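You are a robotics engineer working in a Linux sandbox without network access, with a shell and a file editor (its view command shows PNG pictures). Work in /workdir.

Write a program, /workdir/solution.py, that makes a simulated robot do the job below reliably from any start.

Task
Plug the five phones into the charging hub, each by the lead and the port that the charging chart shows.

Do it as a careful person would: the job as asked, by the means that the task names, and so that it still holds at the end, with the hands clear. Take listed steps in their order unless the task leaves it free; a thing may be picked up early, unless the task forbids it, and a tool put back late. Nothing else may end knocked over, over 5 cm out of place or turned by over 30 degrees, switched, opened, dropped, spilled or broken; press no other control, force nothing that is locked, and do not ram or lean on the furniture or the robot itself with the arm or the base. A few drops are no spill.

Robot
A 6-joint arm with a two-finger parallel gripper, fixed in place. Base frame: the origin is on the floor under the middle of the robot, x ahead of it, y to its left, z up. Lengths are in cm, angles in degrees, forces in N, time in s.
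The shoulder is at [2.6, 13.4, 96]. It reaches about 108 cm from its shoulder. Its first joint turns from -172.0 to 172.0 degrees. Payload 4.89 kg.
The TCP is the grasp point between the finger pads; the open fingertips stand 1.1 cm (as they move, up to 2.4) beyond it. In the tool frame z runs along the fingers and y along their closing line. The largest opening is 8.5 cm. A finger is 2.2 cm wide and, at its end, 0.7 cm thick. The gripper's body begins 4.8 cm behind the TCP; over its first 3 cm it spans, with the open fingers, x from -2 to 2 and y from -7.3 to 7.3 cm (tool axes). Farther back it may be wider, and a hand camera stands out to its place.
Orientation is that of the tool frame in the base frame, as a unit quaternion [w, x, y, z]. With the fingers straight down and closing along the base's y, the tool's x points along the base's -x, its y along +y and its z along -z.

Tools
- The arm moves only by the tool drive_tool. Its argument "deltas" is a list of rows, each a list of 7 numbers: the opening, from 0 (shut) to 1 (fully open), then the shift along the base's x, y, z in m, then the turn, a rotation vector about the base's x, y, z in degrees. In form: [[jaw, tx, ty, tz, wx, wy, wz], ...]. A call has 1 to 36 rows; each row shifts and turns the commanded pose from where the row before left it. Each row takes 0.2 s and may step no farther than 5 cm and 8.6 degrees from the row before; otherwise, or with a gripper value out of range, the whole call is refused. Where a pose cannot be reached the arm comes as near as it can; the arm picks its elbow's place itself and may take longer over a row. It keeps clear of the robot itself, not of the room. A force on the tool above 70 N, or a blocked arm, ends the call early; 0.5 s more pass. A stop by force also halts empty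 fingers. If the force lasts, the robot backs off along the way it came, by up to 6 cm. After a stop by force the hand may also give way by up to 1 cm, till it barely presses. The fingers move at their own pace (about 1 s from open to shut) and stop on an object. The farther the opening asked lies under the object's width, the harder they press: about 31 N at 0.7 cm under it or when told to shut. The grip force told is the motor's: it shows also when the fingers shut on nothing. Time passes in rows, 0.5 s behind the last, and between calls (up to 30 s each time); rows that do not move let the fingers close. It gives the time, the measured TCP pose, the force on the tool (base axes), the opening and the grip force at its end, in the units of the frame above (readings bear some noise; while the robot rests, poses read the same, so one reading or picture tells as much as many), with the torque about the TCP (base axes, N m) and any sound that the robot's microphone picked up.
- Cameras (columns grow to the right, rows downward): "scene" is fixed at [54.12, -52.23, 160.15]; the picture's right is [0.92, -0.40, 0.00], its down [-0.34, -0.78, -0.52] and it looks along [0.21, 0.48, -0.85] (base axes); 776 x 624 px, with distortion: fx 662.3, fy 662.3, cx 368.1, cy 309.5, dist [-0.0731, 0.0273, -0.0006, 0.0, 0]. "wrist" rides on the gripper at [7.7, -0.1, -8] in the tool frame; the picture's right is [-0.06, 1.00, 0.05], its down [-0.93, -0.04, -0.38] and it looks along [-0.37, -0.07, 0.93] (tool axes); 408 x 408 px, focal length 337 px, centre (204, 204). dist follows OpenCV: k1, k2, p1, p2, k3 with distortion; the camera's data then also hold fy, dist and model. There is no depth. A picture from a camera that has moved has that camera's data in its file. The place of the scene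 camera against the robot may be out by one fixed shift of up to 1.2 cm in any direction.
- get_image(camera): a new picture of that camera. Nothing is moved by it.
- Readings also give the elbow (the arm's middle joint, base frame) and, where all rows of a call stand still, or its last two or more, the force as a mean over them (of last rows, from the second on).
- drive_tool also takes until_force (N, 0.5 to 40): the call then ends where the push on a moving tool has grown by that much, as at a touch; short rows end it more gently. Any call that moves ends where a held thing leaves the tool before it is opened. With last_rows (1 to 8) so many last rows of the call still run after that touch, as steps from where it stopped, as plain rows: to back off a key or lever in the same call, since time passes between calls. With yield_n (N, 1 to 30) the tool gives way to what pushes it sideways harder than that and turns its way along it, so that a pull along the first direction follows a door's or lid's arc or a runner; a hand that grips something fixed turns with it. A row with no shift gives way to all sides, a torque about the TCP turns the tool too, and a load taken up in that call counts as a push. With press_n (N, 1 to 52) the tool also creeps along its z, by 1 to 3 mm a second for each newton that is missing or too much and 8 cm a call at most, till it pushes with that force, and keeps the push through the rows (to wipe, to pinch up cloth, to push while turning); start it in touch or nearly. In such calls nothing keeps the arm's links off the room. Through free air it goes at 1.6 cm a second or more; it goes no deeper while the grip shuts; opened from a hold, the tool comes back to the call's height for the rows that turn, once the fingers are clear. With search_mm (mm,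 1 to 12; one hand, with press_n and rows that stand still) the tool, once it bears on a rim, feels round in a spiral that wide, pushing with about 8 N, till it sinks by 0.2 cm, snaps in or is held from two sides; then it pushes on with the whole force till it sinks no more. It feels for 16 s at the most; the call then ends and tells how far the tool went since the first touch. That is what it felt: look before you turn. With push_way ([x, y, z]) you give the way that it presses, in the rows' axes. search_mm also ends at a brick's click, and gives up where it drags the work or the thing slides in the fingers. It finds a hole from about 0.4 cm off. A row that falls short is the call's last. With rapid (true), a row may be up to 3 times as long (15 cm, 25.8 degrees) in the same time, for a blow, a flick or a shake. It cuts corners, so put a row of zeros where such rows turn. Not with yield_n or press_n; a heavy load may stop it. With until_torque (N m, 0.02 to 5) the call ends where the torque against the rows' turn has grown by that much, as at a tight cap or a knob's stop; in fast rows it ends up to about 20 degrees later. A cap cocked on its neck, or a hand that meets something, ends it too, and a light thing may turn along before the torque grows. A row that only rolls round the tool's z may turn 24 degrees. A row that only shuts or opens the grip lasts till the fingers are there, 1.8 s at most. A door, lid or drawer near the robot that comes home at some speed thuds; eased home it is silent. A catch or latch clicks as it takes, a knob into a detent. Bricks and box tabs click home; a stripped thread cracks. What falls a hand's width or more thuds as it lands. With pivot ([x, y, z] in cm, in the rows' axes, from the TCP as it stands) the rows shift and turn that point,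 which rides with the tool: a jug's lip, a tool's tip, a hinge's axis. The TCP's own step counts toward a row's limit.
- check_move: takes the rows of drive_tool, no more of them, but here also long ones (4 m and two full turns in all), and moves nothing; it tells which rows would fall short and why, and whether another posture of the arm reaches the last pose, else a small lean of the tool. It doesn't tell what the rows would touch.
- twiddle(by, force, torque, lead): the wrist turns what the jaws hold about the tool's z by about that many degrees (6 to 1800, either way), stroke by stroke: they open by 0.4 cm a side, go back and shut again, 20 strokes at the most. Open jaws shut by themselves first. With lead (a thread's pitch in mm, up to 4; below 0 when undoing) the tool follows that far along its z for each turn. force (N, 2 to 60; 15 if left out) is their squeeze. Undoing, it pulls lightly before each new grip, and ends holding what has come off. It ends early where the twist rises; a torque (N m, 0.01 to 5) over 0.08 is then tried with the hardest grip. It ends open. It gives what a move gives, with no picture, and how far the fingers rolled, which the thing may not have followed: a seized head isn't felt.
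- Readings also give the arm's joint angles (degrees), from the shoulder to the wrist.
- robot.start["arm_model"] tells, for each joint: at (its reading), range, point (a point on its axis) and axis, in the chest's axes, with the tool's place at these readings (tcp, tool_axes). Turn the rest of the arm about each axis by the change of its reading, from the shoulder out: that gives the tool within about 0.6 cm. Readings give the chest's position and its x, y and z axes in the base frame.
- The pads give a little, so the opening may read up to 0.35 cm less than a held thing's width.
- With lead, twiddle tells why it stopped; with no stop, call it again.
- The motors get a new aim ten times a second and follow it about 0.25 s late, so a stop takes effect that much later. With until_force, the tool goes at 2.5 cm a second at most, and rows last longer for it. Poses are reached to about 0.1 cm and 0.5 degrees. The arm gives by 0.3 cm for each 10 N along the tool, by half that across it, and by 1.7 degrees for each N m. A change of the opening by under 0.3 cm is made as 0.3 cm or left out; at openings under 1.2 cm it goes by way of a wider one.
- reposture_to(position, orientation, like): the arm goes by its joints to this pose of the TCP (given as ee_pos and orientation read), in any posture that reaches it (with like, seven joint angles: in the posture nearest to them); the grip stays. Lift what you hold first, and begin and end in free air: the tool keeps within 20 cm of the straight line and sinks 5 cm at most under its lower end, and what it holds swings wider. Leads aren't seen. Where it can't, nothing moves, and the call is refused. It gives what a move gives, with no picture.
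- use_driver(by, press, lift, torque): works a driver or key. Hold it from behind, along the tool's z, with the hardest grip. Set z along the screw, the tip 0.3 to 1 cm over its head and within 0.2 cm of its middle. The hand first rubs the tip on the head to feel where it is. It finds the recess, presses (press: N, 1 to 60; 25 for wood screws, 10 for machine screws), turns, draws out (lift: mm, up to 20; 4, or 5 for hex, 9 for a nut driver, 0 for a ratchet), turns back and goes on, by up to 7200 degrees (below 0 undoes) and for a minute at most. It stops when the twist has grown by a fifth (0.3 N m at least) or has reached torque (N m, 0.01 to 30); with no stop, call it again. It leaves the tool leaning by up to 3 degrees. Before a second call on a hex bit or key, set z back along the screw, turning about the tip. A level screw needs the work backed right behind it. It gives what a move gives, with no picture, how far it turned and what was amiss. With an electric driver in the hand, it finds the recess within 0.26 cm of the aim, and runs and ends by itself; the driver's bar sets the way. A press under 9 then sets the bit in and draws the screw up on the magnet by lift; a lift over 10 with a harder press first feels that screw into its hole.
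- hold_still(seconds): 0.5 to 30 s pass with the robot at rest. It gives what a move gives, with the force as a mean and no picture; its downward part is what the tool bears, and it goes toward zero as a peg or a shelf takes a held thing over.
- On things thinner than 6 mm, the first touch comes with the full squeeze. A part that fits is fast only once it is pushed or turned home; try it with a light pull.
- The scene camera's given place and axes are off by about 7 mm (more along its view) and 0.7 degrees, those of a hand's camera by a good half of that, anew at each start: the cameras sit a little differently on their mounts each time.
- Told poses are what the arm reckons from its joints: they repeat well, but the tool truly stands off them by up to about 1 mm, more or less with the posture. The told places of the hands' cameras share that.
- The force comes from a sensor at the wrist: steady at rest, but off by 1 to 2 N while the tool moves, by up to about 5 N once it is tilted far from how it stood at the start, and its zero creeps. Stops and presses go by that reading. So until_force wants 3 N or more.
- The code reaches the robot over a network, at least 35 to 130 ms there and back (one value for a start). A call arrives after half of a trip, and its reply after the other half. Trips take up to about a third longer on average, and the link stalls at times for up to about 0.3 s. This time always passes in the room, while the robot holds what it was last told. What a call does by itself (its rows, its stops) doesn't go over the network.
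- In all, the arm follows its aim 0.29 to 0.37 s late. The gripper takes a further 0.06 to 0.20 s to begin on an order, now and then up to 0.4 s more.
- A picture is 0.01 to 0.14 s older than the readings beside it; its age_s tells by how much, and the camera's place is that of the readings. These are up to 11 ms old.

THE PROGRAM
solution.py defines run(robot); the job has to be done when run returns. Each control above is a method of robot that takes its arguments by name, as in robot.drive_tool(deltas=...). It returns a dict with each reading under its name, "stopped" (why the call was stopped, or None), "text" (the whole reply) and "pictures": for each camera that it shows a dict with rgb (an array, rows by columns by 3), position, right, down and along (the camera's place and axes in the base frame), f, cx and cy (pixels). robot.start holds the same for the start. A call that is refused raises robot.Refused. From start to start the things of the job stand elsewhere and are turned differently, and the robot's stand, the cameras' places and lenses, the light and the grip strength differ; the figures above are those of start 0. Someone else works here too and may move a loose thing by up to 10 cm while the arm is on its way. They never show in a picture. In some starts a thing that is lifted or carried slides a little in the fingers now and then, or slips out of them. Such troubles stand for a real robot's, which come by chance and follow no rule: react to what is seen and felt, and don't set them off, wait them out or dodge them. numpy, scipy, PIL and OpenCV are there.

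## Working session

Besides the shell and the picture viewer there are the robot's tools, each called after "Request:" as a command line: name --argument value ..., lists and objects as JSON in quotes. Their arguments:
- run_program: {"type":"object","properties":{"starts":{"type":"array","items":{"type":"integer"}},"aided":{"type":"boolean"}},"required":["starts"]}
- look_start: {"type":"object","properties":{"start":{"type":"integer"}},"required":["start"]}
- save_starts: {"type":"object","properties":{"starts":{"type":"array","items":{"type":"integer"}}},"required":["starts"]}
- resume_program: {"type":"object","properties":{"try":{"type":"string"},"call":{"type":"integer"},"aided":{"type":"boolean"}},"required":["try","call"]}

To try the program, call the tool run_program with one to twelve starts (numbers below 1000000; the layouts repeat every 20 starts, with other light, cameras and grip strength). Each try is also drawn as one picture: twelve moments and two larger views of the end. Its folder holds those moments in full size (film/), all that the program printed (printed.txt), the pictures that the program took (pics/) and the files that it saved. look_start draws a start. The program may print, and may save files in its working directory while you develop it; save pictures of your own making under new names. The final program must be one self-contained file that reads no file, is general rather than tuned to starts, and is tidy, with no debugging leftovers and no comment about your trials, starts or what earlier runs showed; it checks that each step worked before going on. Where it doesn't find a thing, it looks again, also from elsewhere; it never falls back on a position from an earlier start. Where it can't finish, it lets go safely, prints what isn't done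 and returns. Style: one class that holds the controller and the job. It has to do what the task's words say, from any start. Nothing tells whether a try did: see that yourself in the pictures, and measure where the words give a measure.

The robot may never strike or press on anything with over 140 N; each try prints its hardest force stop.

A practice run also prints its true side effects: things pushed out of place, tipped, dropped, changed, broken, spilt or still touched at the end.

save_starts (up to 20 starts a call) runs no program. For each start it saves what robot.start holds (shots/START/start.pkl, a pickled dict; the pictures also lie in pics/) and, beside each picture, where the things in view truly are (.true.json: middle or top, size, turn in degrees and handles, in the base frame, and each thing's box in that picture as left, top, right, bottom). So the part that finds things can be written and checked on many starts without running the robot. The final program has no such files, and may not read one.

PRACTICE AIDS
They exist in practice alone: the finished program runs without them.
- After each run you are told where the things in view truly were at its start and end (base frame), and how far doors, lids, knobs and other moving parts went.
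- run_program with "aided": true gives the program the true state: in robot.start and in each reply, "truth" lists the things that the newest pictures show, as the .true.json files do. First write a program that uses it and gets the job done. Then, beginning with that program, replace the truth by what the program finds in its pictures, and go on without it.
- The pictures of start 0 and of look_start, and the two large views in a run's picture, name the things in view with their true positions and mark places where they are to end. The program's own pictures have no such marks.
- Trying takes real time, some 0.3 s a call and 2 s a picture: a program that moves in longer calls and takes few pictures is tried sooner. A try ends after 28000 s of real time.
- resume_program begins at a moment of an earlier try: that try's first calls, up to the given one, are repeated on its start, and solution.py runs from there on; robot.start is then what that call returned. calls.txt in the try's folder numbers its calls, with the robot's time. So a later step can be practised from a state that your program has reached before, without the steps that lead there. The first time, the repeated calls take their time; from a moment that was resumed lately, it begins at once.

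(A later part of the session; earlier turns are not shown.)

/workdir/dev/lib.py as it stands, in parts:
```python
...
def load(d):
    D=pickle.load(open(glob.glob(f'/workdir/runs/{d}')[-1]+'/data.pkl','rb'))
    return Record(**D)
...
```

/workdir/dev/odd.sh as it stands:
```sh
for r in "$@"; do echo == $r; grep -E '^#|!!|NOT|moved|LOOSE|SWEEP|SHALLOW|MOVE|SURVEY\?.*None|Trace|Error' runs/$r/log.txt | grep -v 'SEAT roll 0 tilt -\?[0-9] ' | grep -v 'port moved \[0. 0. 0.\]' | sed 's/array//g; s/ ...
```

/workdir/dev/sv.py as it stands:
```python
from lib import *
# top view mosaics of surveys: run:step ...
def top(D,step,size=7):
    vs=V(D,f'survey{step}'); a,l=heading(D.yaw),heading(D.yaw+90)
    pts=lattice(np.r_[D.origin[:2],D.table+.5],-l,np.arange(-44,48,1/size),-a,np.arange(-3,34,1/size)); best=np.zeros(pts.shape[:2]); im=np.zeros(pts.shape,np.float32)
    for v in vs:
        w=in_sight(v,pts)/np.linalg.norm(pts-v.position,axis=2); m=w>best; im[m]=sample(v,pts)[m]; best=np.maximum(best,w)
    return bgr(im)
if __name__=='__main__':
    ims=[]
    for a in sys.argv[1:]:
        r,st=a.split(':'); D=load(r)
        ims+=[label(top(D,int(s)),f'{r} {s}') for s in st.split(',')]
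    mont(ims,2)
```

Request:
run_program --starts '[10000,10003,10004,10005,10008,10009,10010,10011,10013,10016,10018,10019]' --aided true

```text
start 10000: the program ran to its end; ended at 948 s after 837 calls; force stops 0; side effects: none; picture: runs/067_start10000/film.png
truly, at the start (base frame, cm): red lead middle [71.2, -3.7, 72.8]; wide red plug middle [86.7, -1.5, 73.0], turned -112.0 degrees; small red plug middle [80.0, -8.7, 73.0], turned -75.0 degrees; green lead middle [74.2, 9.9, 73.0]; wide green plug middle [83.9, 13.0, 73.0], turned -100.0 degrees; small green plug middle [87.7, 12.3, 73.0], turned -60.0 degrees; grey lead middle [63.8, -34.5, 72.8]; wide grey plug middle [73.3, -29.1, 73.0], turned -95.0 degrees; small grey plug middle [78.3, -34.3, 73.0], turned -90.0 degrees; black lead middle [66.2, -17.6, 72.8]; wide black plug middle [79.9, -16.4, 73.0], turned -119.0 degrees; small black plug middle [75.6, -27.3, 73.0], turned -94.0 degrees; orange lead middle [64.8, 10.4, 72.8]; wide orange plug middle [79.1, 17.2, 73.0], turned -80.0 degrees; small orange plug middle [73.5, 11.5, 73.0], turned -70.0 degrees
truly, at the end (base frame, cm): red lead middle [77.2, -8.7, 74.0]; wide red plug middle [88.5, 2.1, 76.8], turned -90.0 degrees; small red plug middle [88.4, -19.0, 76.9], turned -91.0 degrees; green lead middle [79.3, 9.7, 75.8]; wide green plug middle [88.5, -1.3, 76.8], turned -91.0 degrees; small green plug middle [88.9, 18.1, 77.0], turned 89.0 degrees; grey lead middle [78.9, -20.4, 74.5]; wide grey plug middle [88.5, -4.9, 76.8], turned -90.0 degrees; small grey plug middle [88.2, -36.7, 77.0], turned -91.0 degrees; black lead middle [80.0, 3.4, 74.3]; wide black plug middle [88.4, -8.3, 76.8], turned -91.0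 degrees; small black plug middle [88.8, 9.3, 77.0], turned -91.0 degrees; orange lead middle [76.3, -19.6, 74.4]; wide orange plug middle [88.4, -11.9, 76.8], turned -91.0 degrees; small orange plug middle [88.3, -27.8, 77.0], turned -91.0 degrees; yellow phone middle [97.8, 9.1, 77.0], turned -91.0 degrees
seated 10 steps 12

start 10003: the program ran to its end; ended at 1383 s after 1093 calls; force stops 0; side effects: none; picture: runs/067_start10003/film.png
truly, at the start (base frame, cm): red lead middle [47.6, 1.3, 72.5]; wide red plug middle [60.3, 6.0, 72.8], turned -101.0 degrees; small red plug middle [59.7, -0.5, 72.7], turned -80.0 degrees; green lead middle [52.1, 19.8, 72.7]; wide green plug middle [66.7, 18.4, 72.8], turned -124.0 degrees; small green plug middle [60.6, 11.6, 72.7], turned -108.0 degrees; grey lead middle [56.5, -17.6, 72.7]; wide grey plug middle [69.4, -20.4, 72.8], turned -111.0 degrees; small grey plug middle [66.5, -25.9, 72.7], turned -117.0 degrees; black lead middle [57.8, -14.4, 72.7]; wide black plug middle [69.0, -7.0, 72.8], turned -69.0 degrees; small black plug middle [70.7, -13.4, 72.7], turned -72.0 degrees; orange lead middle [52.8, 24.0, 72.6]; wide orange plug middle [62.3, 32.2, 72.8], turned -24.0 degrees; small orange plug middle [63.0, 25.4, 72.7], turned -113.0 degrees; purple phone middle [80.5, -7.6, 76.8], turned -85.0 degrees
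truly, at the end (base frame, cm): red lead middle [59.2, 1.2, 73.8]; wide red plug middle [69.8, 12.6, 76.5], turned -84.0 degrees; small red plug middle [71.3, -8.3, 76.8], turned -86.0 degrees; green lead middle [58.5, 19.9, 75.9]; wide green plug middle [70.0, 9.1, 76.5], turned -86.0 degrees; small green plug middle [68.4, 28.6, 76.8], turned 95.0 degrees; grey lead middle [62.2, -11.0, 74.2]; wide grey plug middle [70.3, 5.6, 76.5], turned -85.0 degrees; small grey plug middle [72.8, -26.3, 76.8], turned -86.0 degrees; black lead middle [58.1, 10.4, 74.8]; wide black plug middle [70.6, 2.2, 76.5], turned -87.0 degrees; small black plug middle [69.1, 19.6, 76.8], turned 95.0 degrees; orange lead middle [59.4, -9.7, 74.2]; wide orange plug middle [70.9, -1.4, 76.5], turned -85.0 degrees; small orange plug middle [72.1, -17.3, 76.8], turned -86.0 degrees; yellow phone middle [78.3, 20.3, 76.8], turned -85.0 degrees
seated 10 steps 15

start 10004: the program ran to its end; ended at 1048 s after 928 calls; force stops 0; side effects: none; picture: runs/067_start10004/film.png
truly, at the start (base frame, cm): red lead middle [71.8, 12.8, 73.4]; wide red plug middle [80.7, 12.8, 73.7], turned -128.0 degrees; small red plug middle [86.3, 11.3, 73.6], turned -85.0 degrees; green lead middle [70.1, 29.5, 73.6]; wide green plug middle [82.8, 28.3, 73.7], turned -109.0 degrees; small green plug middle [80.5, 22.1, 73.6], turned -109.0 degrees; grey lead middle [73.1, -30.0, 73.4]; wide grey plug middle [77.6, -23.8, 73.7], turned -92.0 degrees; small grey plug middle [83.5, -19.9, 73.6], turned -25.0 degrees; black lead middle [70.3, -8.9, 73.4]; wide black plug middle [83.5, -2.0, 73.7], turned -38.0 degrees; small black plug middle [80.4, -15.1, 73.6], turned -86.0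 degrees; orange lead middle [61.3, 25.8, 73.4]; wide orange plug middle [73.3, 31.4, 73.7], turned -79.0 degrees; small orange plug middle [74.3, 24.9, 73.6], turned -79.0 degrees
truly, at the end (base frame, cm): red lead middle [77.6, 7.0, 74.6]; wide red plug middle [87.6, 18.6, 77.4], turned -84.0 degrees; small red plug middle [90.2, -2.5, 77.5], turned -84.0 degrees; green lead middle [75.9, 25.5, 76.3]; wide green plug middle [87.9, 15.1, 77.4], turned -84.0 degrees; small green plug middle [86.1, 34.4, 77.6], turned 97.0 degrees; grey lead middle [81.0, -4.8, 75.1]; wide grey plug middle [88.4, 11.6, 77.4], turned -83.0 degrees; small grey plug middle [92.1, -19.9, 77.6], turned -84.0 degrees; black lead middle [77.5, 18.5, 75.3]; wide black plug middle [88.8, 8.1, 77.4], turned -83.0 degrees; small black plug middle [87.0, 25.7, 77.7], turned -84.0 degrees; orange lead middle [78.1, -3.7, 74.9]; wide orange plug middle [89.1, 4.7, 77.4], turned -83.0 degrees; small orange plug middle [91.1, -11.2, 77.5], turned -84.0 degrees; yellow phone middle [96.0, 26.7, 77.6], turned -84.0 degrees
seated 10 steps 12

start 10005: the program ran to its end; ended at 1111 s after 957 calls; force stops 0; side effects: none; picture: runs/067_start10005/film.png
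truly, at the start (base frame, cm): red lead middle [68.1, 1.0, 73.5]; wide red plug middle [81.0, -0.6, 73.8], turned -114.0 degrees; small red plug middle [78.6, -6.1, 73.7], turned -98.0 degrees; green lead middle [71.0, 6.7, 73.7]; wide green plug middle [79.4, 10.2, 73.8], turned -100.0 degrees; small green plug middle [85.0, 11.1, 73.7], turned -67.0 degrees; grey lead middle [55.1, -21.7, 73.5]; wide grey plug middle [69.8, -21.8, 73.8], turned -125.0 degrees; small grey plug middle [62.9, -30.5, 73.7], turned -94.0 degrees; black lead middle [65.5, -14.2, 73.5]; wide black plug middle [77.4, -15.8, 73.8], turned -103.0 degrees; small black plug middle [78.1, -17.9, 73.7], turned -103.0 degrees; orange lead middle [73.7, 14.4, 73.7]; wide orange plug middle [80.4, 25.7, 73.8], turned -41.0 degrees; small orange plug middle [87.3, 18.0, 73.7], turned -66.0 degrees
truly, at the end (base frame, cm): red lead middle [74.3, -2.7, 74.9]; wide red plug middle [86.0, 8.0, 77.5], turned -93.0 degrees; small red plug middle [85.4, -13.6, 77.5], turned -94.0 degrees; green lead middle [76.3, 14.9, 76.3]; wide green plug middle [85.8, 4.5, 77.5], turned -94.0 degrees; small green plug middle [87.5, 23.6, 77.5], turned 87.0 degrees; grey lead middle [75.4, -14.5, 75.4]; wide grey plug middle [85.6, 1.0, 77.5], turned -92.0 degrees; small grey plug middle [84.4, -30.4, 77.5], turned -94.0 degrees; black lead middle [76.3, 7.0, 75.0]; wide black plug middle [85.4, -2.5, 77.5], turned -93.0 degrees; small black plug middle [87.0, 15.3, 77.5], turned -93.0 degrees; orange lead middle [73.3, -12.2, 74.8]; wide orange plug middle [85.2, -6.0, 77.5], turned -93.0 degrees; small orange plug middle [84.9, -22.0, 77.4], turned -94.0 degrees; yellow phone middle [95.6, 14.8, 77.5], turned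 -93.0 degrees
seated 10 steps 14

start 10008: the program ran to its end; ended at 1067 s after 815 calls; force stops 0; side effects: none; picture: runs/067_start10008/film.png
truly, at the start (base frame, cm): red lead middle [53.6, -8.4, 73.8]; wide red plug middle [67.0, -6.0, 73.9], turned -56.0 degrees; small red plug middle [64.8, -10.3, 73.8], turned -82.0 degrees; green lead middle [52.1, -3.0, 73.7]; wide green plug middle [58.8, 5.8, 73.9], turned -34.0 degrees; grey lead middle [49.1, -35.0, 73.7]; wide grey plug middle [64.0, -35.9, 73.9], turned -124.0 degrees; small grey plug middle [57.1, -40.1, 73.8], turned -66.0 degrees; black lead middle [51.8, -21.7, 73.7]; wide black plug middle [61.6, -20.0, 73.9], turned -116.0 degrees; small black plug middle [66.1, -21.2, 73.8], turned -80.0 degrees; orange lead middle [50.2, 18.0, 73.7]; small orange plug middle [60.7, 12.5, 73.8], turned -109.0 degrees; charger middle [49.6, -54.1, 74.3], turned -68.0 degrees; boxed phone middle [65.7, -51.9, 74.3], turned -47.0 degrees
truly, at the end (base frame, cm): red lead middle [61.7, -8.6, 75.2]; wide red plug middle [73.4, 1.2, 77.7], turned -91.0 degrees; small red plug middle [72.8, -19.8, 77.9], turned -92.0 degrees; green lead middle [61.8, 8.1, 76.2]; wide green plug middle [73.3, -2.2, 77.7], turned -92.0 degrees; small green plug middle [73.8, 17.2, 77.9], turned 89.0 degrees; grey lead middle [63.2, -21.4, 75.9]; wide grey plug middle [73.2, -5.7, 77.6], turned -91.0 degrees; small grey plug middle [72.3, -37.6, 77.9], turned -92.0 degrees; black lead middle [64.3, -1.3, 75.0]; wide black plug middle [73.1, -9.3, 77.6], turned -91.0 degrees; small black plug middle [73.6, 8.3, 77.9], turned -92.0 degrees; orange lead middle [61.0, -19.2, 75.0]; wide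 orange plug middle [73.0, -12.8, 77.6], turned -91.0 degrees; small orange plug middle [72.5, -28.7, 77.9], turned -92.0 degrees; yellow phone middle [82.8, 8.0, 77.9], turned -92.0 degrees
seated 10 steps 11

start 10009: the program ran to its end; ended at 1009 s after 760 calls; force stops 0; side effects: none; picture: runs/067_start10009/film.png
truly, at the start (base frame, cm): red lead middle [53.5, -15.5, 73.3]; wide red plug middle [61.7, -5.1, 73.4], turned -53.0 degrees; small red plug middle [65.5, -10.4, 73.4], turned -53.0 degrees; green lead middle [45.7, 6.5, 73.2]; wide green plug middle [56.7, 7.5, 73.4], turned -143.0 degrees; small green plug middle [57.3, -3.0, 73.4], turned -117.0 degrees; grey lead middle [59.3, -27.6, 73.2]; wide grey plug middle [72.5, -33.8, 73.4], turned -135.0 degrees; small grey plug middle [66.6, -36.1, 73.4], turned -118.0 degrees; black lead middle [51.5, -18.6, 73.5]; wide black plug middle [63.2, -17.3, 73.5], turned -96.0 degrees; small black plug middle [64.8, -23.6, 73.4], turned -108.0 degrees; orange lead middle [52.6, 18.0, 73.2]; wide orange plug middle [66.0, 20.3, 73.4], turned -57.0 degrees; small orange plug middle [62.5, 10.6, 73.4], turned -96.0 degrees; pink phone middle [81.8, 17.0, 77.3], turned -88.0 degrees
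truly, at the end (base frame, cm): red lead middle [62.5, -10.2, 74.6]; wide red plug middle [73.3, 0.8, 77.2], turned -87.0 degrees; small red plug middle [74.4, -20.4, 77.3], turned -88.0 degrees; green lead middle [62.7, 6.4, 76.3]; wide green plug middle [73.5, -2.7, 77.2], turned -88.0 degrees; small green plug middle [72.9, 16.7, 77.3], turned 93.0 degrees; grey lead middle [64.9, -22.7, 75.3]; wide grey plug middle [73.6, -6.2, 77.2], turned -88.0 degrees; small grey plug middle [75.2, -37.9, 77.3], turned -88.0 degrees; black lead middle [62.8, 0.8, 75.3]; wide black plug middle [73.8, -9.7, 77.2], turned -87.0 degrees; small black plug middle [73.3, 8.0, 77.3], turned -88.0 degrees; orange lead middle [62.4, -21.2, 74.8]; wide orange plug middle [73.9, -13.2, 77.2], turned -87.0 degrees; small orange plug middle [74.8, -29.2, 77.3], turned -88.0 degrees; yellow phone middle [82.2, 8.3, 77.3], turned -88.0 degrees
seated 10 steps 11

start 10010: the program ran to its end; ended at 910 s after 739 calls; force stops 0; side effects: none; picture: runs/067_start10010/film.png
truly, at the start (base frame, cm): red lead middle [60.7, -15.0, 74.2]; wide red plug middle [73.0, -17.1, 74.4], turned -81.0 degrees; small red plug middle [71.4, -21.6, 74.3], turned -94.0 degrees; green lead middle [60.7, 10.4, 74.1]; wide green plug middle [68.4, 23.1, 74.4], turned -77.0 degrees; small green plug middle [68.7, 12.1, 74.3], turned -106.0 degrees; grey lead middle [55.8, -34.7, 74.1]; wide grey plug middle [66.1, -28.2, 74.4], turned -67.0 degrees; small grey plug middle [69.4, -33.4, 74.3], turned -77.0 degrees; black lead middle [51.7, -18.6, 74.1]; wide black plug middle [59.7, -14.2, 74.4], turned -100.0 degrees; small black plug middle [67.9, -22.7, 74.3], turned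 -94.0 degrees; orange lead middle [43.1, 17.2, 74.0]; wide orange plug middle [57.4, 21.6, 74.4], turned -77.0 degrees; small orange plug middle [50.3, 8.8, 74.3], turned -172.0 degrees
truly, at the end (base frame, cm): red lead middle [61.9, -3.9, 75.4]; wide red plug middle [72.4, 4.7, 78.1], turned -89.0 degrees; small red plug middle [73.0, -16.8, 78.1], turned -90.0 degrees; green lead middle [61.4, 11.1, 75.8]; wide green plug middle [72.4, 1.2, 78.1], turned -90.0 degrees; small green plug middle [72.8, 20.4, 78.1], turned 91.0 degrees; grey lead middle [63.2, -17.9, 75.8]; wide grey plug middle [72.4, -2.3, 78.1], turned -89.0 degrees; small grey plug middle [73.1, -33.6, 78.1], turned -90.0 degrees; black lead middle [62.8, 5.5, 77.2]; wide black plug middle [72.4, -5.8, 78.1], turned -90.0 degrees; small black plug middle [72.9, 12.0, 78.1], turned 91.0 degrees; orange lead middle [60.9, -18.2, 75.6]; wide orange plug middle [72.4, -9.3, 78.1], turned -90.0 degrees; small orange plug middle [73.1, -25.3, 78.1], turned -90.0 degrees; yellow phone middle [81.5, 12.1, 78.1], turned -90.0 degrees
seated 10 steps 10

start 10011: the program ran to its end; ended at 1318 s after 1222 calls; force stops 0; side effects: none; picture: runs/067_start10011/film.png
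truly, at the start (base frame, cm): red lead middle [65.6, -8.6, 73.5]; wide red plug middle [77.1, -1.9, 73.6], turned -76.0 degrees; small red plug middle [78.6, -8.4, 73.5], turned -74.0 degrees; green lead middle [64.3, 22.6, 73.3]; wide green plug middle [78.3, 20.6, 73.6], turned -97.0 degrees; small green plug middle [74.1, 16.6, 73.5], turned -100.0 degrees; grey lead middle [69.6, -36.3, 73.3]; wide grey plug middle [78.7, -28.0, 73.6], turned -110.0 degrees; small grey plug middle [84.4, -40.2, 73.5], turned -80.0 degrees; black lead middle [61.0, -9.1, 73.5]; wide black plug middle [72.9, -14.9, 73.7], turned -130.0 degrees; small black plug middle [68.4, -19.8, 73.5], turned -128.0 degrees; orange lead middle [71.0, 37.9, 73.3]; wide orange plug middle [84.1, 31.3, 73.6], turned -165.0 degrees; small orange plug middle [73.6, 26.6, 73.5], turned -169.0 degrees
truly, at the end (base frame, cm): red lead middle [71.5, -4.2, 74.7]; wide red plug middle [82.9, 6.5, 77.3], turned -89.0 degrees; small red plug middle [83.1, -14.5, 77.6], turned -89.0 degrees; green lead middle [72.2, 13.3, 76.5]; wide green plug middle [83.0, 3.0, 77.3], turned -89.0 degrees; grey lead middle [74.7, -4.4, 76.3]; wide grey plug middle [83.0, -0.5, 77.3], turned -89.0 degrees; small grey plug middle [84.3, -16.1, 78.7], turned 34.0 degrees; black lead middle [73.8, 1.6, 75.0]; wide black plug middle [83.1, -4.0, 77.3], turned -89.0 degrees; small black plug middle [82.7, 13.4, 77.6], turned -89.0 degrees; orange lead middle [71.5, -17.9, 75.0]; wide orange plug middle [83.1, -7.5, 77.3], turned -89.0 degrees; small orange plug middle [83.2, -23.5, 77.6], turned -89.0 degrees; purple phone middle [92.4, -14.3, 77.6], turned -89.0 degrees; yellow phone middle [92.0, 13.6, 77.6], turned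 -89.0 degrees
seated 9 steps 21

start 10013: the program ran to its end; ended at 970 s after 813 calls; force stops 0; side effects: none; picture: runs/067_start10013/film.png
truly, at the start (base frame, cm): red lead middle [62.5, 9.2, 73.3]; wide red plug middle [74.8, 9.7, 73.6], turned -100.0 degrees; small red plug middle [73.8, 0.0, 73.5], turned -133.0 degrees; green lead middle [60.4, 31.1, 73.3]; wide green plug middle [73.2, 27.5, 73.6], turned -120.0 degrees; small green plug middle [69.8, 21.9, 73.5], turned -120.0 degrees; grey lead middle [58.8, -22.4, 73.3]; wide grey plug middle [70.8, -15.9, 73.6], turned -122.0 degrees; small grey plug middle [70.6, -32.7, 73.5], turned -101.0 degrees; black lead middle [45.5, -1.4, 73.3]; wide black plug middle [55.0, -0.4, 73.6], turned -129.0 degrees; small black plug middle [57.4, 2.1, 73.5], turned -127.0 degrees; orange lead middle [51.9, 36.4, 73.3]; wide orange plug middle [65.2, 38.3, 73.6], turned -125.0 degrees; small orange plug middle [59.6, 23.2, 73.5], turned -148.0 degrees
truly, at the end (base frame, cm): red lead middle [64.3, 4.2, 74.7]; wide red plug middle [75.6, 14.8, 77.3], turned -88.0 degrees; small red plug middle [75.9, -6.1, 77.6], turned -88.0 degrees; green lead middle [65.6, 20.9, 76.4]; wide green plug middle [75.7, 11.3, 77.3], turned -88.0 degrees; small green plug middle [74.9, 30.9, 77.6], turned 92.0 degrees; grey lead middle [66.6, -8.7, 75.2]; wide grey plug middle [75.7, 7.7, 77.3], turned -86.0 degrees; small grey plug middle [76.4, -24.3, 77.6], turned -89.0 degrees; black lead middle [66.3, 12.8, 75.1]; wide black plug middle [75.9, 4.3, 77.3], turned -88.0 degrees; small black plug middle [75.2, 21.8, 77.6], turned -89.0 degrees; orange lead middle [64.1, -7.9, 75.1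]; wide orange plug middle [76.0, 0.8, 77.3], turned -88.0 degrees; small orange plug middle [76.2, -15.2, 77.7], turned -88.0 degrees; purple phone middle [85.3, -5.8, 77.6], turned -88.0 degrees
seated 10 steps 11

start 10016: the program ran to its end; ended at 970 s after 766 calls; force stops 0; side effects: none; picture: runs/067_start10016/film.png
truly, at the start (base frame, cm): red lead middle [51.4, -22.2, 73.4]; wide red plug middle [63.5, -15.7, 73.6], turned -53.0 degrees; small red plug middle [61.2, -19.1, 73.6], turned -60.0 degrees; green lead middle [53.7, -7.7, 73.3]; wide green plug middle [62.6, -2.4, 73.6], turned -70.0 degrees; small green plug middle [69.3, -8.9, 73.5], turned -86.0 degrees; grey lead middle [53.0, -36.9, 73.3]; wide grey plug middle [65.8, -32.3, 73.6], turned -119.0 degrees; small grey plug middle [64.7, -42.4, 73.5], turned -77.0 degrees; black lead middle [46.7, -33.0, 73.4]; wide black plug middle [57.8, -25.9, 73.6], turned -85.0 degrees; small black plug middle [60.6, -38.4, 73.5], turned -96.0 degrees; orange lead middle [52.5, 15.9, 73.3]; wide orange plug middle [67.3, 10.7, 73.6], turned -133.0 degrees; small orange plug middle [58.0, 7.9, 73.5], turned -100.0 degrees
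truly, at the end (base frame, cm): red lead middle [59.3, -15.8, 74.6]; wide red plug middle [70.9, -5.2, 77.3], turned -90.0 degrees; small red plug middle [70.4, -26.0, 77.7], turned -93.0 degrees; green lead middle [60.8, 1.5, 76.5]; wide green plug middle [70.9, -8.7, 77.3], turned -91.0 degrees; small green plug middle [70.7, 10.9, 77.7], turned 90.0 degrees; grey lead middle [61.2, -28.0, 75.2]; wide grey plug middle [70.8, -12.2, 77.3], turned -90.0 degrees; small grey plug middle [70.3, -44.4, 77.7], turned -91.0 degrees; black lead middle [60.3, -5.5, 75.0]; wide black plug middle [70.8, -15.7, 77.3], turned -90.0 degrees; small black plug middle [70.7, 1.7, 77.7], turned -91.0 degrees; orange lead middle [58.5, -26.7, 75.0]; wide orange plug middle [70.8, -19.2, 77.3], turned -90.0 degrees; small orange plug middle [70.4, -35.2, 77.7], turned -90.0 degrees; purple phone middle [79.9, -26.1, 77.7], turned -90.0 degrees
seated 10 steps 11

start 10018: the program ran to its end; ended at 1158 s after 940 calls; force stops 0; side effects: none; picture: runs/067_start10018/film.png
truly, at the start (base frame, cm): red lead middle [68.7, -15.0, 73.0]; wide red plug middle [80.5, -8.8, 73.2], turned -80.0 degrees; small red plug middle [81.5, -15.8, 73.2], turned -74.0 degrees; green lead middle [67.4, 10.7, 73.0]; wide green plug middle [77.9, 7.4, 73.2], turned -90.0 degrees; small green plug middle [78.7, 4.7, 73.1], turned -105.0 degrees; grey lead middle [70.0, -34.7, 73.0]; wide grey plug middle [83.8, -34.2, 73.2], turned -75.0 degrees; small grey plug middle [79.8, -42.3, 73.1], turned -104.0 degrees; black lead middle [67.7, -19.7, 73.0]; wide black plug middle [81.1, -20.3, 73.2], turned -104.0 degrees; small black plug middle [78.7, -26.5, 73.1],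 turned -109.0 degrees; orange lead middle [60.4, 15.1, 73.0]; wide orange plug middle [74.4, 19.1, 73.2], turned -107.0 degrees; small orange plug middle [70.3, 4.6, 73.1], turned -95.0 degrees
truly, at the end (base frame, cm): red lead middle [74.9, -9.6, 74.5]; wide red plug middle [86.1, 1.3, 76.9], turned -90.0 degrees; small red plug middle [86.6, -20.1, 77.0], turned -91.0 degrees; green lead middle [76.1, 7.8, 74.4]; wide green plug middle [86.1, -2.2, 77.0], turned -89.0 degrees; small green plug middle [86.6, 17.1, 77.0], turned -91.0 degrees; grey lead middle [76.9, -21.0, 74.7]; wide grey plug middle [86.1, -5.7, 77.0], turned -90.0 degrees; small grey plug middle [86.6, -37.2, 77.0], turned -90.0 degrees; black lead middle [76.0, -1.6, 74.7]; wide black plug middle [86.1, -9.2, 76.9], turned -90.0 degrees; small black plug middle [86.6, 8.5, 77.0], turned -90.0 degrees; orange lead middle [74.4, -20.1, 74.6]; wide orange plug middle [86.1, -12.7, 76.9], turned -89.0 degrees; small orange plug middle [86.6, -28.7, 77.0], turned -90.0 degrees; yellow phone middle [95.3, 8.6, 77.0], turned -90.0 degrees
seated 10 steps 14

start 10019: the program ran to its end; ended at 1015 s after 803 calls; force stops 0; side effects: none; picture: runs/067_start10019/film.png
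truly, at the start (base frame, cm): red lead middle [57.2, 5.7, 73.5]; wide red plug middle [68.1, 15.7, 73.7], turned -72.0 degrees; small red plug middle [70.3, 2.4, 73.7], turned -71.0 degrees; green lead middle [53.8, 23.4, 73.5]; wide green plug middle [66.9, 21.6, 73.7], turned -125.0 degrees; small green plug middle [63.5, 18.5, 73.7], turned -73.0 degrees; grey lead middle [60.8, -15.8, 73.5]; wide grey plug middle [72.5, -11.5, 73.7], turned -97.0 degrees; small grey plug middle [73.7, -18.5, 73.7], turned -62.0 degrees; black lead middle [62.0, -4.4, 73.5]; wide black plug middle [76.6, 1.3, 73.7], turned -69.0 degrees; small black plug middle [71.9, -9.9, 73.7], turned -91.0 degrees; orange lead middle [50.9, 39.0, 73.5]; wide orange plug middle [63.5, 41.4, 73.7], turned -72.0 degrees; small orange plug middle [60.9, 30.6, 73.7], turned -153.0 degrees; yellow phone middle [85.0, 27.0, 77.6], turned -86.0 degrees
truly, at the end (base frame, cm): red lead middle [65.8, 7.5, 75.5]; wide red plug middle [76.4, 19.2, 77.5], turned -86.0 degrees; small red plug middle [78.2, -2.1, 77.6], turned -86.0 degrees; green lead middle [66.7, 23.3, 76.6]; wide green plug middle [76.7, 15.7, 77.5], turned 94.0 degrees; small green plug middle [75.6, 35.0, 77.6], turned -86.0 degrees; grey lead middle [68.7, -3.8, 75.3]; wide grey plug middle [76.9, 12.2, 77.5], turned -86.0 degrees; small grey plug middle [79.4, -19.4, 77.6], turned -86.0 degrees; black lead middle [65.5, 17.6, 76.1]; wide black plug middle [77.0, 8.7, 77.5], turned -85.0 degrees; small black plug middle [76.2, 26.4, 77.6], turned -87.0 degrees; orange lead middle [66.0, -3.4, 75.2]; wide orange plug middle [77.4, 5.2, 77.5], turned -86.0 degrees; small orange plug middle [78.8, -10.7, 77.6], turned -86.0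 degrees; yellow phone middle [85.1, 27.0, 77.6], turned -86.0 degrees
seated 10 steps 11
```

```bash
cd /workdir && cp -r src src_v67 && sh dev/odd.sh 067_start10011 067_start10003; grep -n '^#' runs/067_start10011/log.txt | tail -4; tail -32 runs/067_start10011/log.txt | cut -c1-190
```

```text
== 067_start10011

#1 t=81 call=88 red 
 moved wide black plug 5.4 90
 moved small black plug 10.8 90
#2 red ; 
#3 t=246 call=212 black 
 fit z 0.47 [86. -1. -1.] sup 0.73 sw 0.01  shift -5.08 skew -58 pitch 25 open 3.13 cost 7.7 LOOSE
 fit z 0.38 [-93. -0. -2.] sup 0.54 sw -0.03  shift -0.55 skew 0 pitch 0 open 2.50 cost 5.1 SHALLOW SWEEP
 MOVE False 252 [75.44, -11.34, 76.39] [-0.3, -0.8, -0.1] None row 3: the force on the tool changed by as much as was asked; th
 NOT SEATED

#4 t=299 call=271 black 
 !!BACK 1.8
#5 black ; 
#6 t=475 call=402 grey 
 fit z 0.30 [-17. 2. -22.] sup 0.50 sw -0.05  shift -0.20 skew 0 pitch 0 open 2.50 cost 1.6 SWEEP
 NOT SEATED

#7 t=521 call=449 grey 
 71 wide grey plug side -11.5 depth 8.6 yaw -15 !!UNSEEN 
 72 small grey plug side 20.0 depth 9.4 yaw -8 !!UNSEEN 
 NOT SEATED
#8 grey ; 
#9 t=679 call=606 grey 
 91 small grey plug side -12.7 depth 0.4 yaw -45 !!UNSEEN 
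 NOT SEATED

#10 t=699 call=634 grey 
 NOT SEATED

#11 t=741 call=679 grey 
 fit z -0.55 [12. 4. 0.] sup 0.56 sw 0.13  shift -1.70 skew 0 pitch 0 open 2.05 cost 8.5 SHALLOW LOOSE SWEEP
 NOT SEATED

#12 t=783 call=722 grey 
 fit z -0.34 [13. 14. 0.] sup 0.58 sw 0.03  shift -0.20 skew 0 pitch 0 open 2.05 cost 6.5 SHALLOW LOOSE
 NOT SEATED

#13 t=822 call=764 grey 
 NOT SEATED

#14 t=863 call=808 grey 
 141 small grey plug side -12.8 depth 0.6 yaw -45 !!UNSEEN 
 NOT SEATED

#15 t=883 call=836 grey 
 fit z -0.19 [-12. 2. -10.] sup 0.49 sw 0.04  shift -0.20 skew 0 pitch 0 open 2.05 cost 1.5 SWEEP
 NOT SEATED

#16 t=929 call=884 orange 
 161 wide orange plug side 27.1 depth 10.3 yaw -82 !!TWIN

#17 t=1036 call=959 orange 
 !!DISTURBED small grey plug 0.8 102
#18 green ; 
== 067_start10003
#1 red ; #2 red ; 
#3 t=256 call=221 grey 
 moved wide black plug 23.4 85
 moved small black plug 22.7 90

#4 t=363 call=293 black PARK
 NOT SEATED
 moved small grey plug 5.1 90
#5 grey ; #6 orange ; #7 orange ; #8 green ; #9 green ; #10 black ; 
#11 t=992 call=774 black 
 !!TOPPLE h -90.0 1.3
 NOT SEATED

#12 t=1060 call=831 black 
 fit z 0.69 [65. 1. 2.] sup 0.66 sw -0.02  shift -0.20 skew -180 pitch 0 open 2.05 cost 4.0 LOOSE
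 !!TOPPLE h 90.0 1.5
 NOT SEATED

#13 t=1161 call=905 black 
 !!SEAT roll -32 tilt -0 raised -0.00 None
 !!TOPPLE h -32 1.5
 MOVE False 945 [44.6, 26.83, 75.96] [-0.8, -1.8, 5.6] None row 12: the force on the tool changed by as much as was asked; t
 NOT SEATED

#14 t=1235 call=963 black 
 !!TOPPLE h -90.0 0.8
 NOT SEATED

151:#16 t=929 call=884 orange 
162:#17 t=1036 call=959 orange 
172:#18 t=1097 call=1012 green 
183:#19 t=1199 call=1086 green 
  fit z 0.49 [86.  1.  6.] sup 0.89 sw -0.02 (array([-0.03, -0.05,  0.  ]), 1, 90) | shift -0.20 skew 0 pitch 0 open 2.50 cost 0.0 
  take wide orange plug True w 1.68 F 33.2 tips 0.11 dtable 0.01
    held -89.0 [ 0.18 -0.01 -2.07] 92 to home [-1.73  0.06  0.  ]
      7 [-0.49  0.   -0.02] [-0.4, -0.3, -0.7] None w 1.68
      22 [ 0.04 -0.02  0.01] [-1.8, -0.3, -0.8] snap w 1.68
    after -89.0 [ 0.17  0.06 -2.07] 91 to home [-0.03  0.04  0.  ]
  SURVEY? 18 small grey plug (array([ 83.9 , -39.  ,  73.67]), np.float64(0.68)) ([84.3, -16.1, 78.7], 102, [77.7, 79.7])
  !!DISTURBED small grey plug 0.8 102
#18 t=1097 call=1012 green 
  181 wide green plug side 21.2 depth 5.6 yaw -8  
  fit z 0.43 [-7. -2.  3.] sup 0.85 sw -0.04 (array([ 0.05, -0.  , -0.05]), 0, 90) | shift -0.20 skew 0 pitch 0 open 2.50 cost 0.0 
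  take wide green plug True w 1.72 F 33.1 tips 0.08 dtable -0.02
  draw 68 [0.  0.3 0.2 0.2 0.2 0.3 0.2 0.1 0.2 0.3 0.2 0.2] False
    held -89.0 [ 0.15 -0.   -2.  ] 93 to home [-1.68  0.07  0.1 ]
      7 [-0.48 -0.01 -0.06] [2.2, 0.2, -0.6] None w 1.72
      22 [ 0.06 -0.01  0.01] [-1.6, -0.4, -0.5] snap w 1.68
    after -89.0 [ 0.17  0.05 -2.04] 92 to home [ 0.02  0.04 -0.  ]
  SURVEY? 19 small grey plug (array([70.1 ,  1.35, 73.65]), np.float64(0.61)) ([84.3, -16.1, 78.7], 102, [77.7, 79.7])
  laid cost 0.6 bend -120 side 31 depth 16 off [2.6 0.2 0.4] yaw 179 90 h 0.8
#19 t=1199 call=1086 green 
  191 small green plug side 28.5 depth 16.6 yaw 60  
  fit z 0.40 [60. -3. -7.] sup 0.88 sw 0.00 (array([0.06, 0.1 , 0.  ]), 180, 90) | shift -0.20 skew 0 pitch 0 open 2.05 cost 0.0 
  take small green plug True w 1.33 F 32.9 tips 0.12 dtable 0.03
    held 91.0 [ 0.13 -0.03 -2.13] 90 to home [-1.53 -0.08  0.01]
      7 [-0.43 -0.02  0.02] [-0.8, -0.4, 0.0] None w 1.33
      13 [ 0.02 -0.    0.02] [-1.6, -0.4, -0.1] snap w 1.33
    after 91.0 [ 0.12  0.   -2.05] 89 to home [-0.12  0.    0.11]
  SURVEY? 20 small grey plug (array([ 84.05, -39.15,  73.68]), np.float64(0.67)) ([84.3, -16.1, 78.7], 102, [77.7, 79.7])
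  SURVEY? 21 small grey plug (array([76.44, -5.34, 73.68]), np.float64(0.63)) ([84.3, -16.1, 78.7], 102, [77.7, 79.7])
  SURVEY? 22 small grey plug (array([63.15, -3.82, 73.68]), np.float64(0.85)) ([84.3, -16.1, 78.7], 102, [77.7, 79.7])
  SURVEY? 23 small grey plug (array([76.18, -5.57, 73.68]), np.float64(0.67)) ([84.3, -16.1, 78.7], 102, [77.7, 79.7])
  CHECK h0 0.06/0.03 p0 0.11/0.13 h1 0.05/-0.02 p1 0.10/0.12 h2 -0.05/0.02 h3 0.08/-0.03 p3 0.09/0.11 h4 0.06/0.03 p4 -0.11/0.10
```

```bash
cd /workdir && awk '/^#5 /{p=1} /^#11 /{p=0} p' runs/067_start10011/log.txt | grep -v '^      ' | sed 's/array//g; s/np.float64//g; s/  */ /g' | cut -c1-170; python3 dev/sv.py 067_start10011:1,5,6,7,8,9
```

```text
#5 t=408 call=346 black 
 51 wide black plug side -19.6 depth 27.2 yaw -98 
 fit z 0.40 [-106. 5. -13.] sup 0.69 sw 0.07 (([-0.22, 0.12, -0.06]), -1, 90) | shift -0.20 skew 0 pitch 0 open 2.50 cost 0.0 
 take wide black plug True w 1.68 F 32.3 tips 0.10 dtable -0.02
 held -89.0 [ 0.19 -0.02 -2.04] 90 to home [-1.57 -0.14 -0. ]
 after -89.0 [ 0.22 0.07 -1.99] 90 to home [0.03 0.04 0.1 ]
 SURVEY? 6 wide grey plug (([ 75.5 , -11.85, 73.67]), (0.7)) ([78.7, -28.0, 73.6], 90, [73.1, 74.0])
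 SURVEY? 6 wide orange plug (([73.55, 26.4 , 73.67]), (1.17)) ([84.1, 31.3, 73.6], 90, [73.1, 74.0])
 SURVEY? 6 small orange plug (([83.45, 31.35, 73.67]), (1.14)) ([73.6, 26.6, 73.5], 90, [73.1, 73.9])
#6 t=475 call=402 grey 
 61 wide grey plug side -11.2 depth 8.9 yaw -15 
 fit z 0.30 [-17. 2. -22.] sup 0.50 sw -0.05 (([-3.49, 16.01, -0.18]), 2, 90) | shift -0.20 skew 0 pitch 0 open 2.50 cost 1.6 SWEEP
 take wide grey plug True w 0.0 F 26.6 tips 0.11 dtable 0.00
 NOT SEATED
 SURVEY? 7 wide grey plug (([ 75.8 , -12.15, 73.67]), (0.6)) ([78.7, -28.0, 73.6], 90, [73.1, 74.0])
 SURVEY? 7 small grey plug (([74.6 , 19.35, 73.67]), (0.61)) ([84.4, -40.2, 73.5], 90, [73.1, 73.9])
 SURVEY? 7 wide orange plug (([73.55, 26.4 , 73.67]), (1.16)) ([84.1, 31.3, 73.6], 90, [73.1, 74.0])
 SURVEY? 7 small orange plug (([83.6 , 31.2 , 73.67]), (1.17)) ([73.6, 26.6, 73.5], 90, [73.1, 73.9])
#7 t=521 call=449 grey 
 71 wide grey plug side -11.5 depth 8.6 yaw -15 !!UNSEEN 
 72 small grey plug side 20.0 depth 9.4 yaw -8 !!UNSEEN 
 NOT SEATED
 SURVEY? 8 wide grey plug (([ 79.85, -28.35, 73.67]), (0.65)) ([78.7, -28.0, 73.6], 90, [73.1, 74.0])
 SURVEY? 8 wide orange plug (([73.55, 26.4 , 73.67]), (1.17)) ([84.1, 31.3, 73.6], 90, [73.1, 74.0])
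 SURVEY? 8 small orange plug (([83.6 , 31.35, 73.67]), (1.18)) ([73.6, 26.6, 73.5], 90, [73.1, 73.9])
#8 t=551 call=488 grey 
 81 wide grey plug side -27.8 depth 4.8 yaw -30 
 fit z 0.34 [-20. -2. -5.] sup 0.86 sw -0.01 (([ 0.03, -0. , -0.14]), -1, 90) | shift -0.20 skew 0 pitch 0 open 2.50 cost 0.0 
 take wide grey plug True w 1.68 F 32.5 tips 0.09 dtable 0.00
 draw 68 [0.2 0. 0.1 0.2 0.1 0.2 0.2 0.2 0.1 0.3 0.2 0.3 0.3 0.2 0.1 0.3 0.2 0.3 0.4 0.2 0.1 0.1 0.3 0.3 0.3] False
 held -90.0 [ 0.1 0.02 -2.06] 92 to home [-1.72 0.07 -0. ]
 after -89.0 [ 0.1 0.06 -2.07] 91 to home [-0.02 0.04 -0. ]
 SURVEY? 9 small grey plug (([ 84.05, -13.2 , 73.67]), (0.66)) ([85.9, -16.2, 78.7], 90, [78.3, 79.1])
 SURVEY? 9 wide orange plug (([73.55, 26.4 , 73.67]), (1.16)) ([84.1, 31.3, 73.6], 90, [73.1, 74.0])
 SURVEY? 9 small orange plug (([83.6 , 31.2 , 73.67]), (1.16)) ([73.6, 26.6, 73.5], 90, [73.1, 73.9])
 laid cost 0.1 bend 90 side -36 depth 25 off [ 20.2 -26.9 5.6] yaw -139 90 h 0.8
#9 t=679 call=606 grey 
 91 small grey plug side -12.7 depth 0.4 yaw -45 !!UNSEEN 
 NOT SEATED
 SURVEY? 10 small grey plug (([70.55, 0.9 , 73.67]), (0.7)) ([85.9, -16.2, 78.7], 90, [78.3, 79.1])
 SURVEY? 10 wide orange plug (([73.55, 26.4 , 73.67]), (1.16)) ([84.1, 31.3, 73.6], 90, [73.1, 74.0])
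 SURVEY? 10 small orange plug (([83.6 , 31.2 , 73.67]), (1.12)) ([73.6, 26.6, 73.5], 90, [73.1, 73.9])
#10 t=699 call=634 grey 
 101 small grey plug side 1.6 depth 13.7 yaw 22 
 fit z -0.36 [9. 1. 5.] sup 0.57 sw 0.12 (([-15.38, 16.88, -5.94]), -123, 90) | shift -0.20 skew 0 pitch 0 open 2.05 cost 4.0 
 take small grey plug True w 0.0 F 26.6 tips 0.36 dtable 0.00
 NOT SEATED
 SURVEY? 11 small grey plug (([70.4 , 1.2 , 73.67]), (0.75)) ([85.5, -15.9, 78.7], 90, [78.3, 79.1])
 SURVEY? 11 wide orange plug (([73.55, 26.4 , 73.67]), (1.16)) ([84.1, 31.3, 73.6], 90, [73.1, 74.0])
 SURVEY? 11 small orange plug (([83.6 , 31.2 , 73.67]), (1.13)) ([73.6, 26.6, 73.5], 90, [73.1, 73.9])
```

View /workdir/my/m.png

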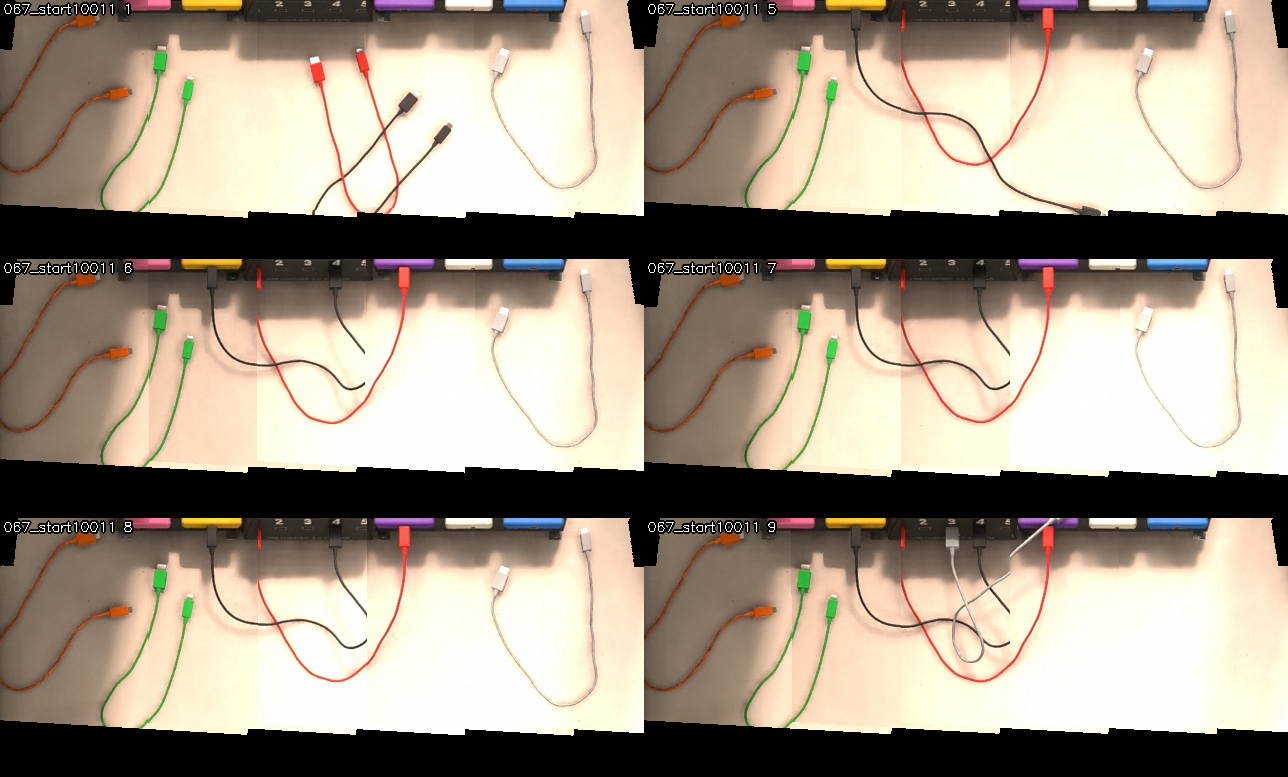

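```bash
cd /workdir && cat > /tmp/v.py <<'E'
import sys; sys.path.insert(0,'/workdir/dev')
from lib import *
D=load('067_start10011')
for n,k,d,x in D.moves:
    if 560<=n<=590: print(n,k,d,x['time'],x['ee_pos'],x['heard'],(x['stopped'] or '')[:150])
E
python3 /tmp/v.py; sed -n 565,590p runs/067_start10011/calls.txt | cut -c1-140; sed -n 1,100p src/30_plugs.py
```

```text
560 {} [0. 0. 3.] 628.4 [78.53, -27.9, 147.07] None 
561 {} [0. 0. 3.] 630.1 [78.48, -27.95, 150.04] None 
562 {} [0. 0. 3.] 631.8 [78.47, -27.94, 153.06] None 
563 {} [0. 0. 3.] 633.5 [78.44, -27.91, 156.03] None 
575 {} [-19.31  -8.88 -24.  ] 636.5 [75.32, -29.28, 152.08] None 
576 {} [-15.49  12.11 -40.88] 638.0 [74.61, -29.42, 150.85] None 
577 {} [ 17.49  16.28 -23.08] 641.4 [92.12, -13.08, 127.75] None 
578 {} [-10.96  12.52 -44.73] 649.1 [81.18, -0.52, 83.02] None 
579 {'until_force': 8} [ 0.    0.   -3.68] 651.4 [81.2, -0.51, 79.36] None 
581 {} [0.3 0.  0. ] 652.6 [81.5, -0.53, 79.37] None 
582 {} [-0.03 -0.02 -0.02] 653.7 [81.51, -0.53, 79.37] None 
583 {} [-0.04 -0.02 -0.02] 654.9 [81.35, -0.54, 79.37] None 
584 {} [ 0.09 -0.02 -0.02] 656.0 [81.46, -0.59, 79.25] None 
585 {'until_force': 7} [1.65 0.02 0.  ] 658.8 [82.25, -0.54, 79.31] None stopped in row 11: the force on the tool changed by as much as was asked; the commanded pose now lies on the row's line, as far along as the tool got
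586 {'until_force': 22} [1.8  0.02 0.03] 660.8 [82.7, -0.54, 79.31] None stopped in row 7: the force on the tool changed by as much as was asked; the commanded pose now lies on the row's line, as far along as the tool got
587 {'until_force': 40} [1.95 0.02 0.03] 663.4 [82.97, -0.57, 79.37] snap stopped in row 10: the force on the tool changed by as much as was asked; the commanded pose now lies on the row's line, as far along as the tool got
589 {} [0. 0. 0.] 665.0 [82.96, -0.56, 79.37] None 
590 {} [ 0. -0.  2.] 666.3 [83.02, -0.57, 81.27] None 
565 633.8 s check_move
566 633.8 s check_move
567 633.9 s check_move
568 633.9 s check_move
569 633.9 s check_move
570 634.0 s check_move
571 634.0 s check_move
572 634.1 s check_move
573 634.1 s check_move
574 634.2 s check_move
575 636.5 s drive_tool
576 638.0 s drive_tool
577 641.4 s drive_tool
578 649.1 s drive_tool
579 651.4 s drive_tool
580 651.4 s get_image
581 652.6 s drive_tool
582 653.7 s drive_tool
583 654.9 s drive_tool
584 656.0 s drive_tool
585 658.8 s drive_tool
586 660.8 s drive_tool
587 663.4 s drive_tool
588 663.4 s get_image
589 665.0 s drive_tool
590 666.3 s drive_tool


# ---------------------------------------------------------------- leads and plugs

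def ramp(values, zero, one):
    return np.clip((values - zero) / (one - zero), 0, 1)


def tone_of(colour):
    return "vivid" if abs(chroma(colour)) > 0.3 else "dark" if max(colour) < 0.42 else "pale"


def table_colours(view, bare, window):
    """The picture as it would be with nothing on the table, from the pixels marked as bare."""
    rows, columns = np.indices(bare.shape)
    neutral = ((rows + columns) % 2 * 255)[..., None]
    median = cv2.medianBlur(np.where(bare[..., None], view.rgb, neutral).astype(np.uint8), 2 * int(window / 2) + 1)
    return cv2.blur(median.astype(np.float32), (7, 7)) + 1


def lead_shares(view, leads, scale):
    """For each lead, how much it covers of each pixel that has the table behind it.

    A pale lead differs from the table only by a tint that fades in strong light, so that is scaled locally.
    """
    smooth = cv2.GaussianBlur(view.rgb, (0, 0), 0.7) + 1
    ratio = smooth / table_colours(view, view.open, min(8 * scale, 200))
    plain = view.open & (np.abs(chroma(ratio)) < 0.05) & (ratio.max(-1) > 0.7)
    ratio = smooth / table_colours(view, plain, min(5 * scale, 200))
    tint, light, wanted = chroma(ratio), ratio.mean(-1), chroma(leads)
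    off = np.abs(np.angle(tint[..., None] * wanted.conj(), deg=True))
    off += [360 * (tone_of(colour) != "vivid") for colour in leads]
    strong, shares = ramp(np.abs(tint), 0.14, 0.5), []
    for index, colour in enumerate(leads):
        if tone_of(colour) == "vivid":
            shares.append(strong * (off.argmin(-1) == index) * (off[..., index] < 40))
        elif tone_of(colour) == "dark":
            shares.append(ramp(light, 0.74, 0.38) * ramp(strong, 0.6, 0.25))
        else:
            cool = np.abs(tint) * np.cos(np.radians(off[..., index]))
            pale = ramp(strong, 0.6, 0.25) * ramp(light, 0.62, 0.8)
            level = ndimage.maximum_filter(cv2.GaussianBlur(cool * pale, (0, 0), 0.2 * scale), round(3 * scale))
            shares.append(ramp(cool / np.clip(level, FAINTEST_TINT / smooth.mean(-1), 0.08), 0.25, 1) * pale)
    return (np.array(shares) * view.open).astype(np.float32)


def plug_parts(kind):
    """(place along the plug's axis, size) of its body, its metal tip and its cord's sleeve."""
    body, tip = BODIES[kind], TIPS[kind]
    return [(0.0, body), ((body[0] + tip[0]) / 2, tip), (-(body[0] + SLEEVE[0]) / 2, SLEEVE)]


def outside_plug(plug, points):
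    """How far points lie outside a plug, by the largest excess along one of its axes."""
    local = (points - plug.centre) @ axes_of(plug.turn)
    return np.min([(np.abs(local - [shift, 0, 0]) - size / 2).max(-1) for shift, size in plug_parts(plug.kind)], axis=0)


def apart(one, other):
    return np.linalg.norm(one.centre - other.centre)


def box_corners(centre, turn, size):
    return centre + np.array(list(itertools.product((-0.5, 0.5), repeat=3))) * size @ axes_of(turn).T


def plug_mask(view, plugs, margin):
    """The pixels that some plugs cover."""
    mask = np.zeros(view.clear.shape, np.uint8)
    for plug in plugs:
        for shift, size in plug_parts(plug.kind):
            corners = box_corners(plug.centre + shift * axes_of(plug.turn)[:, 0], plug.turn, size + 2 * margin)
            cv2.fillConvexPoly(mask, cv2.convexHull(np.rint(project(view, corners)).astype(np.int32)), 1)
    return mask > 0


def plug_points(plug):
    """Points all over a plug's upper side."""
    points = [[shift + x, y, size[2] / 2] for shift, size in plug_parts(plug.kind)
              for x in np.linspace(-0.5, 0.5, 7) * size[0] for y in np.linspace(-0.5, 0.5, 5) * size[1]]
    return plug.centre + np.array(points) @ axes_of(plug.turn).T


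@functools.lru_cache(None)
def plug_pattern(kind, yaw, step):
    """Weights that answer to a plug seen from above, with its cord behind and none in front."""
    points = lattice(np.zeros(3), heading(0), steps(3.3, step), heading(90), steps(3.3, step))
    along, across = points @ heading(yaw), np.abs(points @ heading(yaw + 90))
    length, width, _ = BODIES[kind] / 2

    def band(first, last, half):
        return ramp(np.maximum(np.maximum(first - along, along - last), across - half), step / 2, -step / 2)

    body, tail = band(-length, length, width), band(-length - 1.3, -length, 0.25)
    ring = band(-length - 0.55, length, width + 0.55) * (1 - band(-length - 0.1, 9, width + 0.1)) * (across > 0.5)
    nose = band(length + TIPS[kind][0], length + 1.8, 0.4) + 0.3 * band(length + 0.1, length + 0.6, width)
    return sum(weight * part / part.sum()
               for weight, part in ((0.8, body), (0.2, tail), (-0.8, ring), (-0.2, nose))).astype(np.float32)
```

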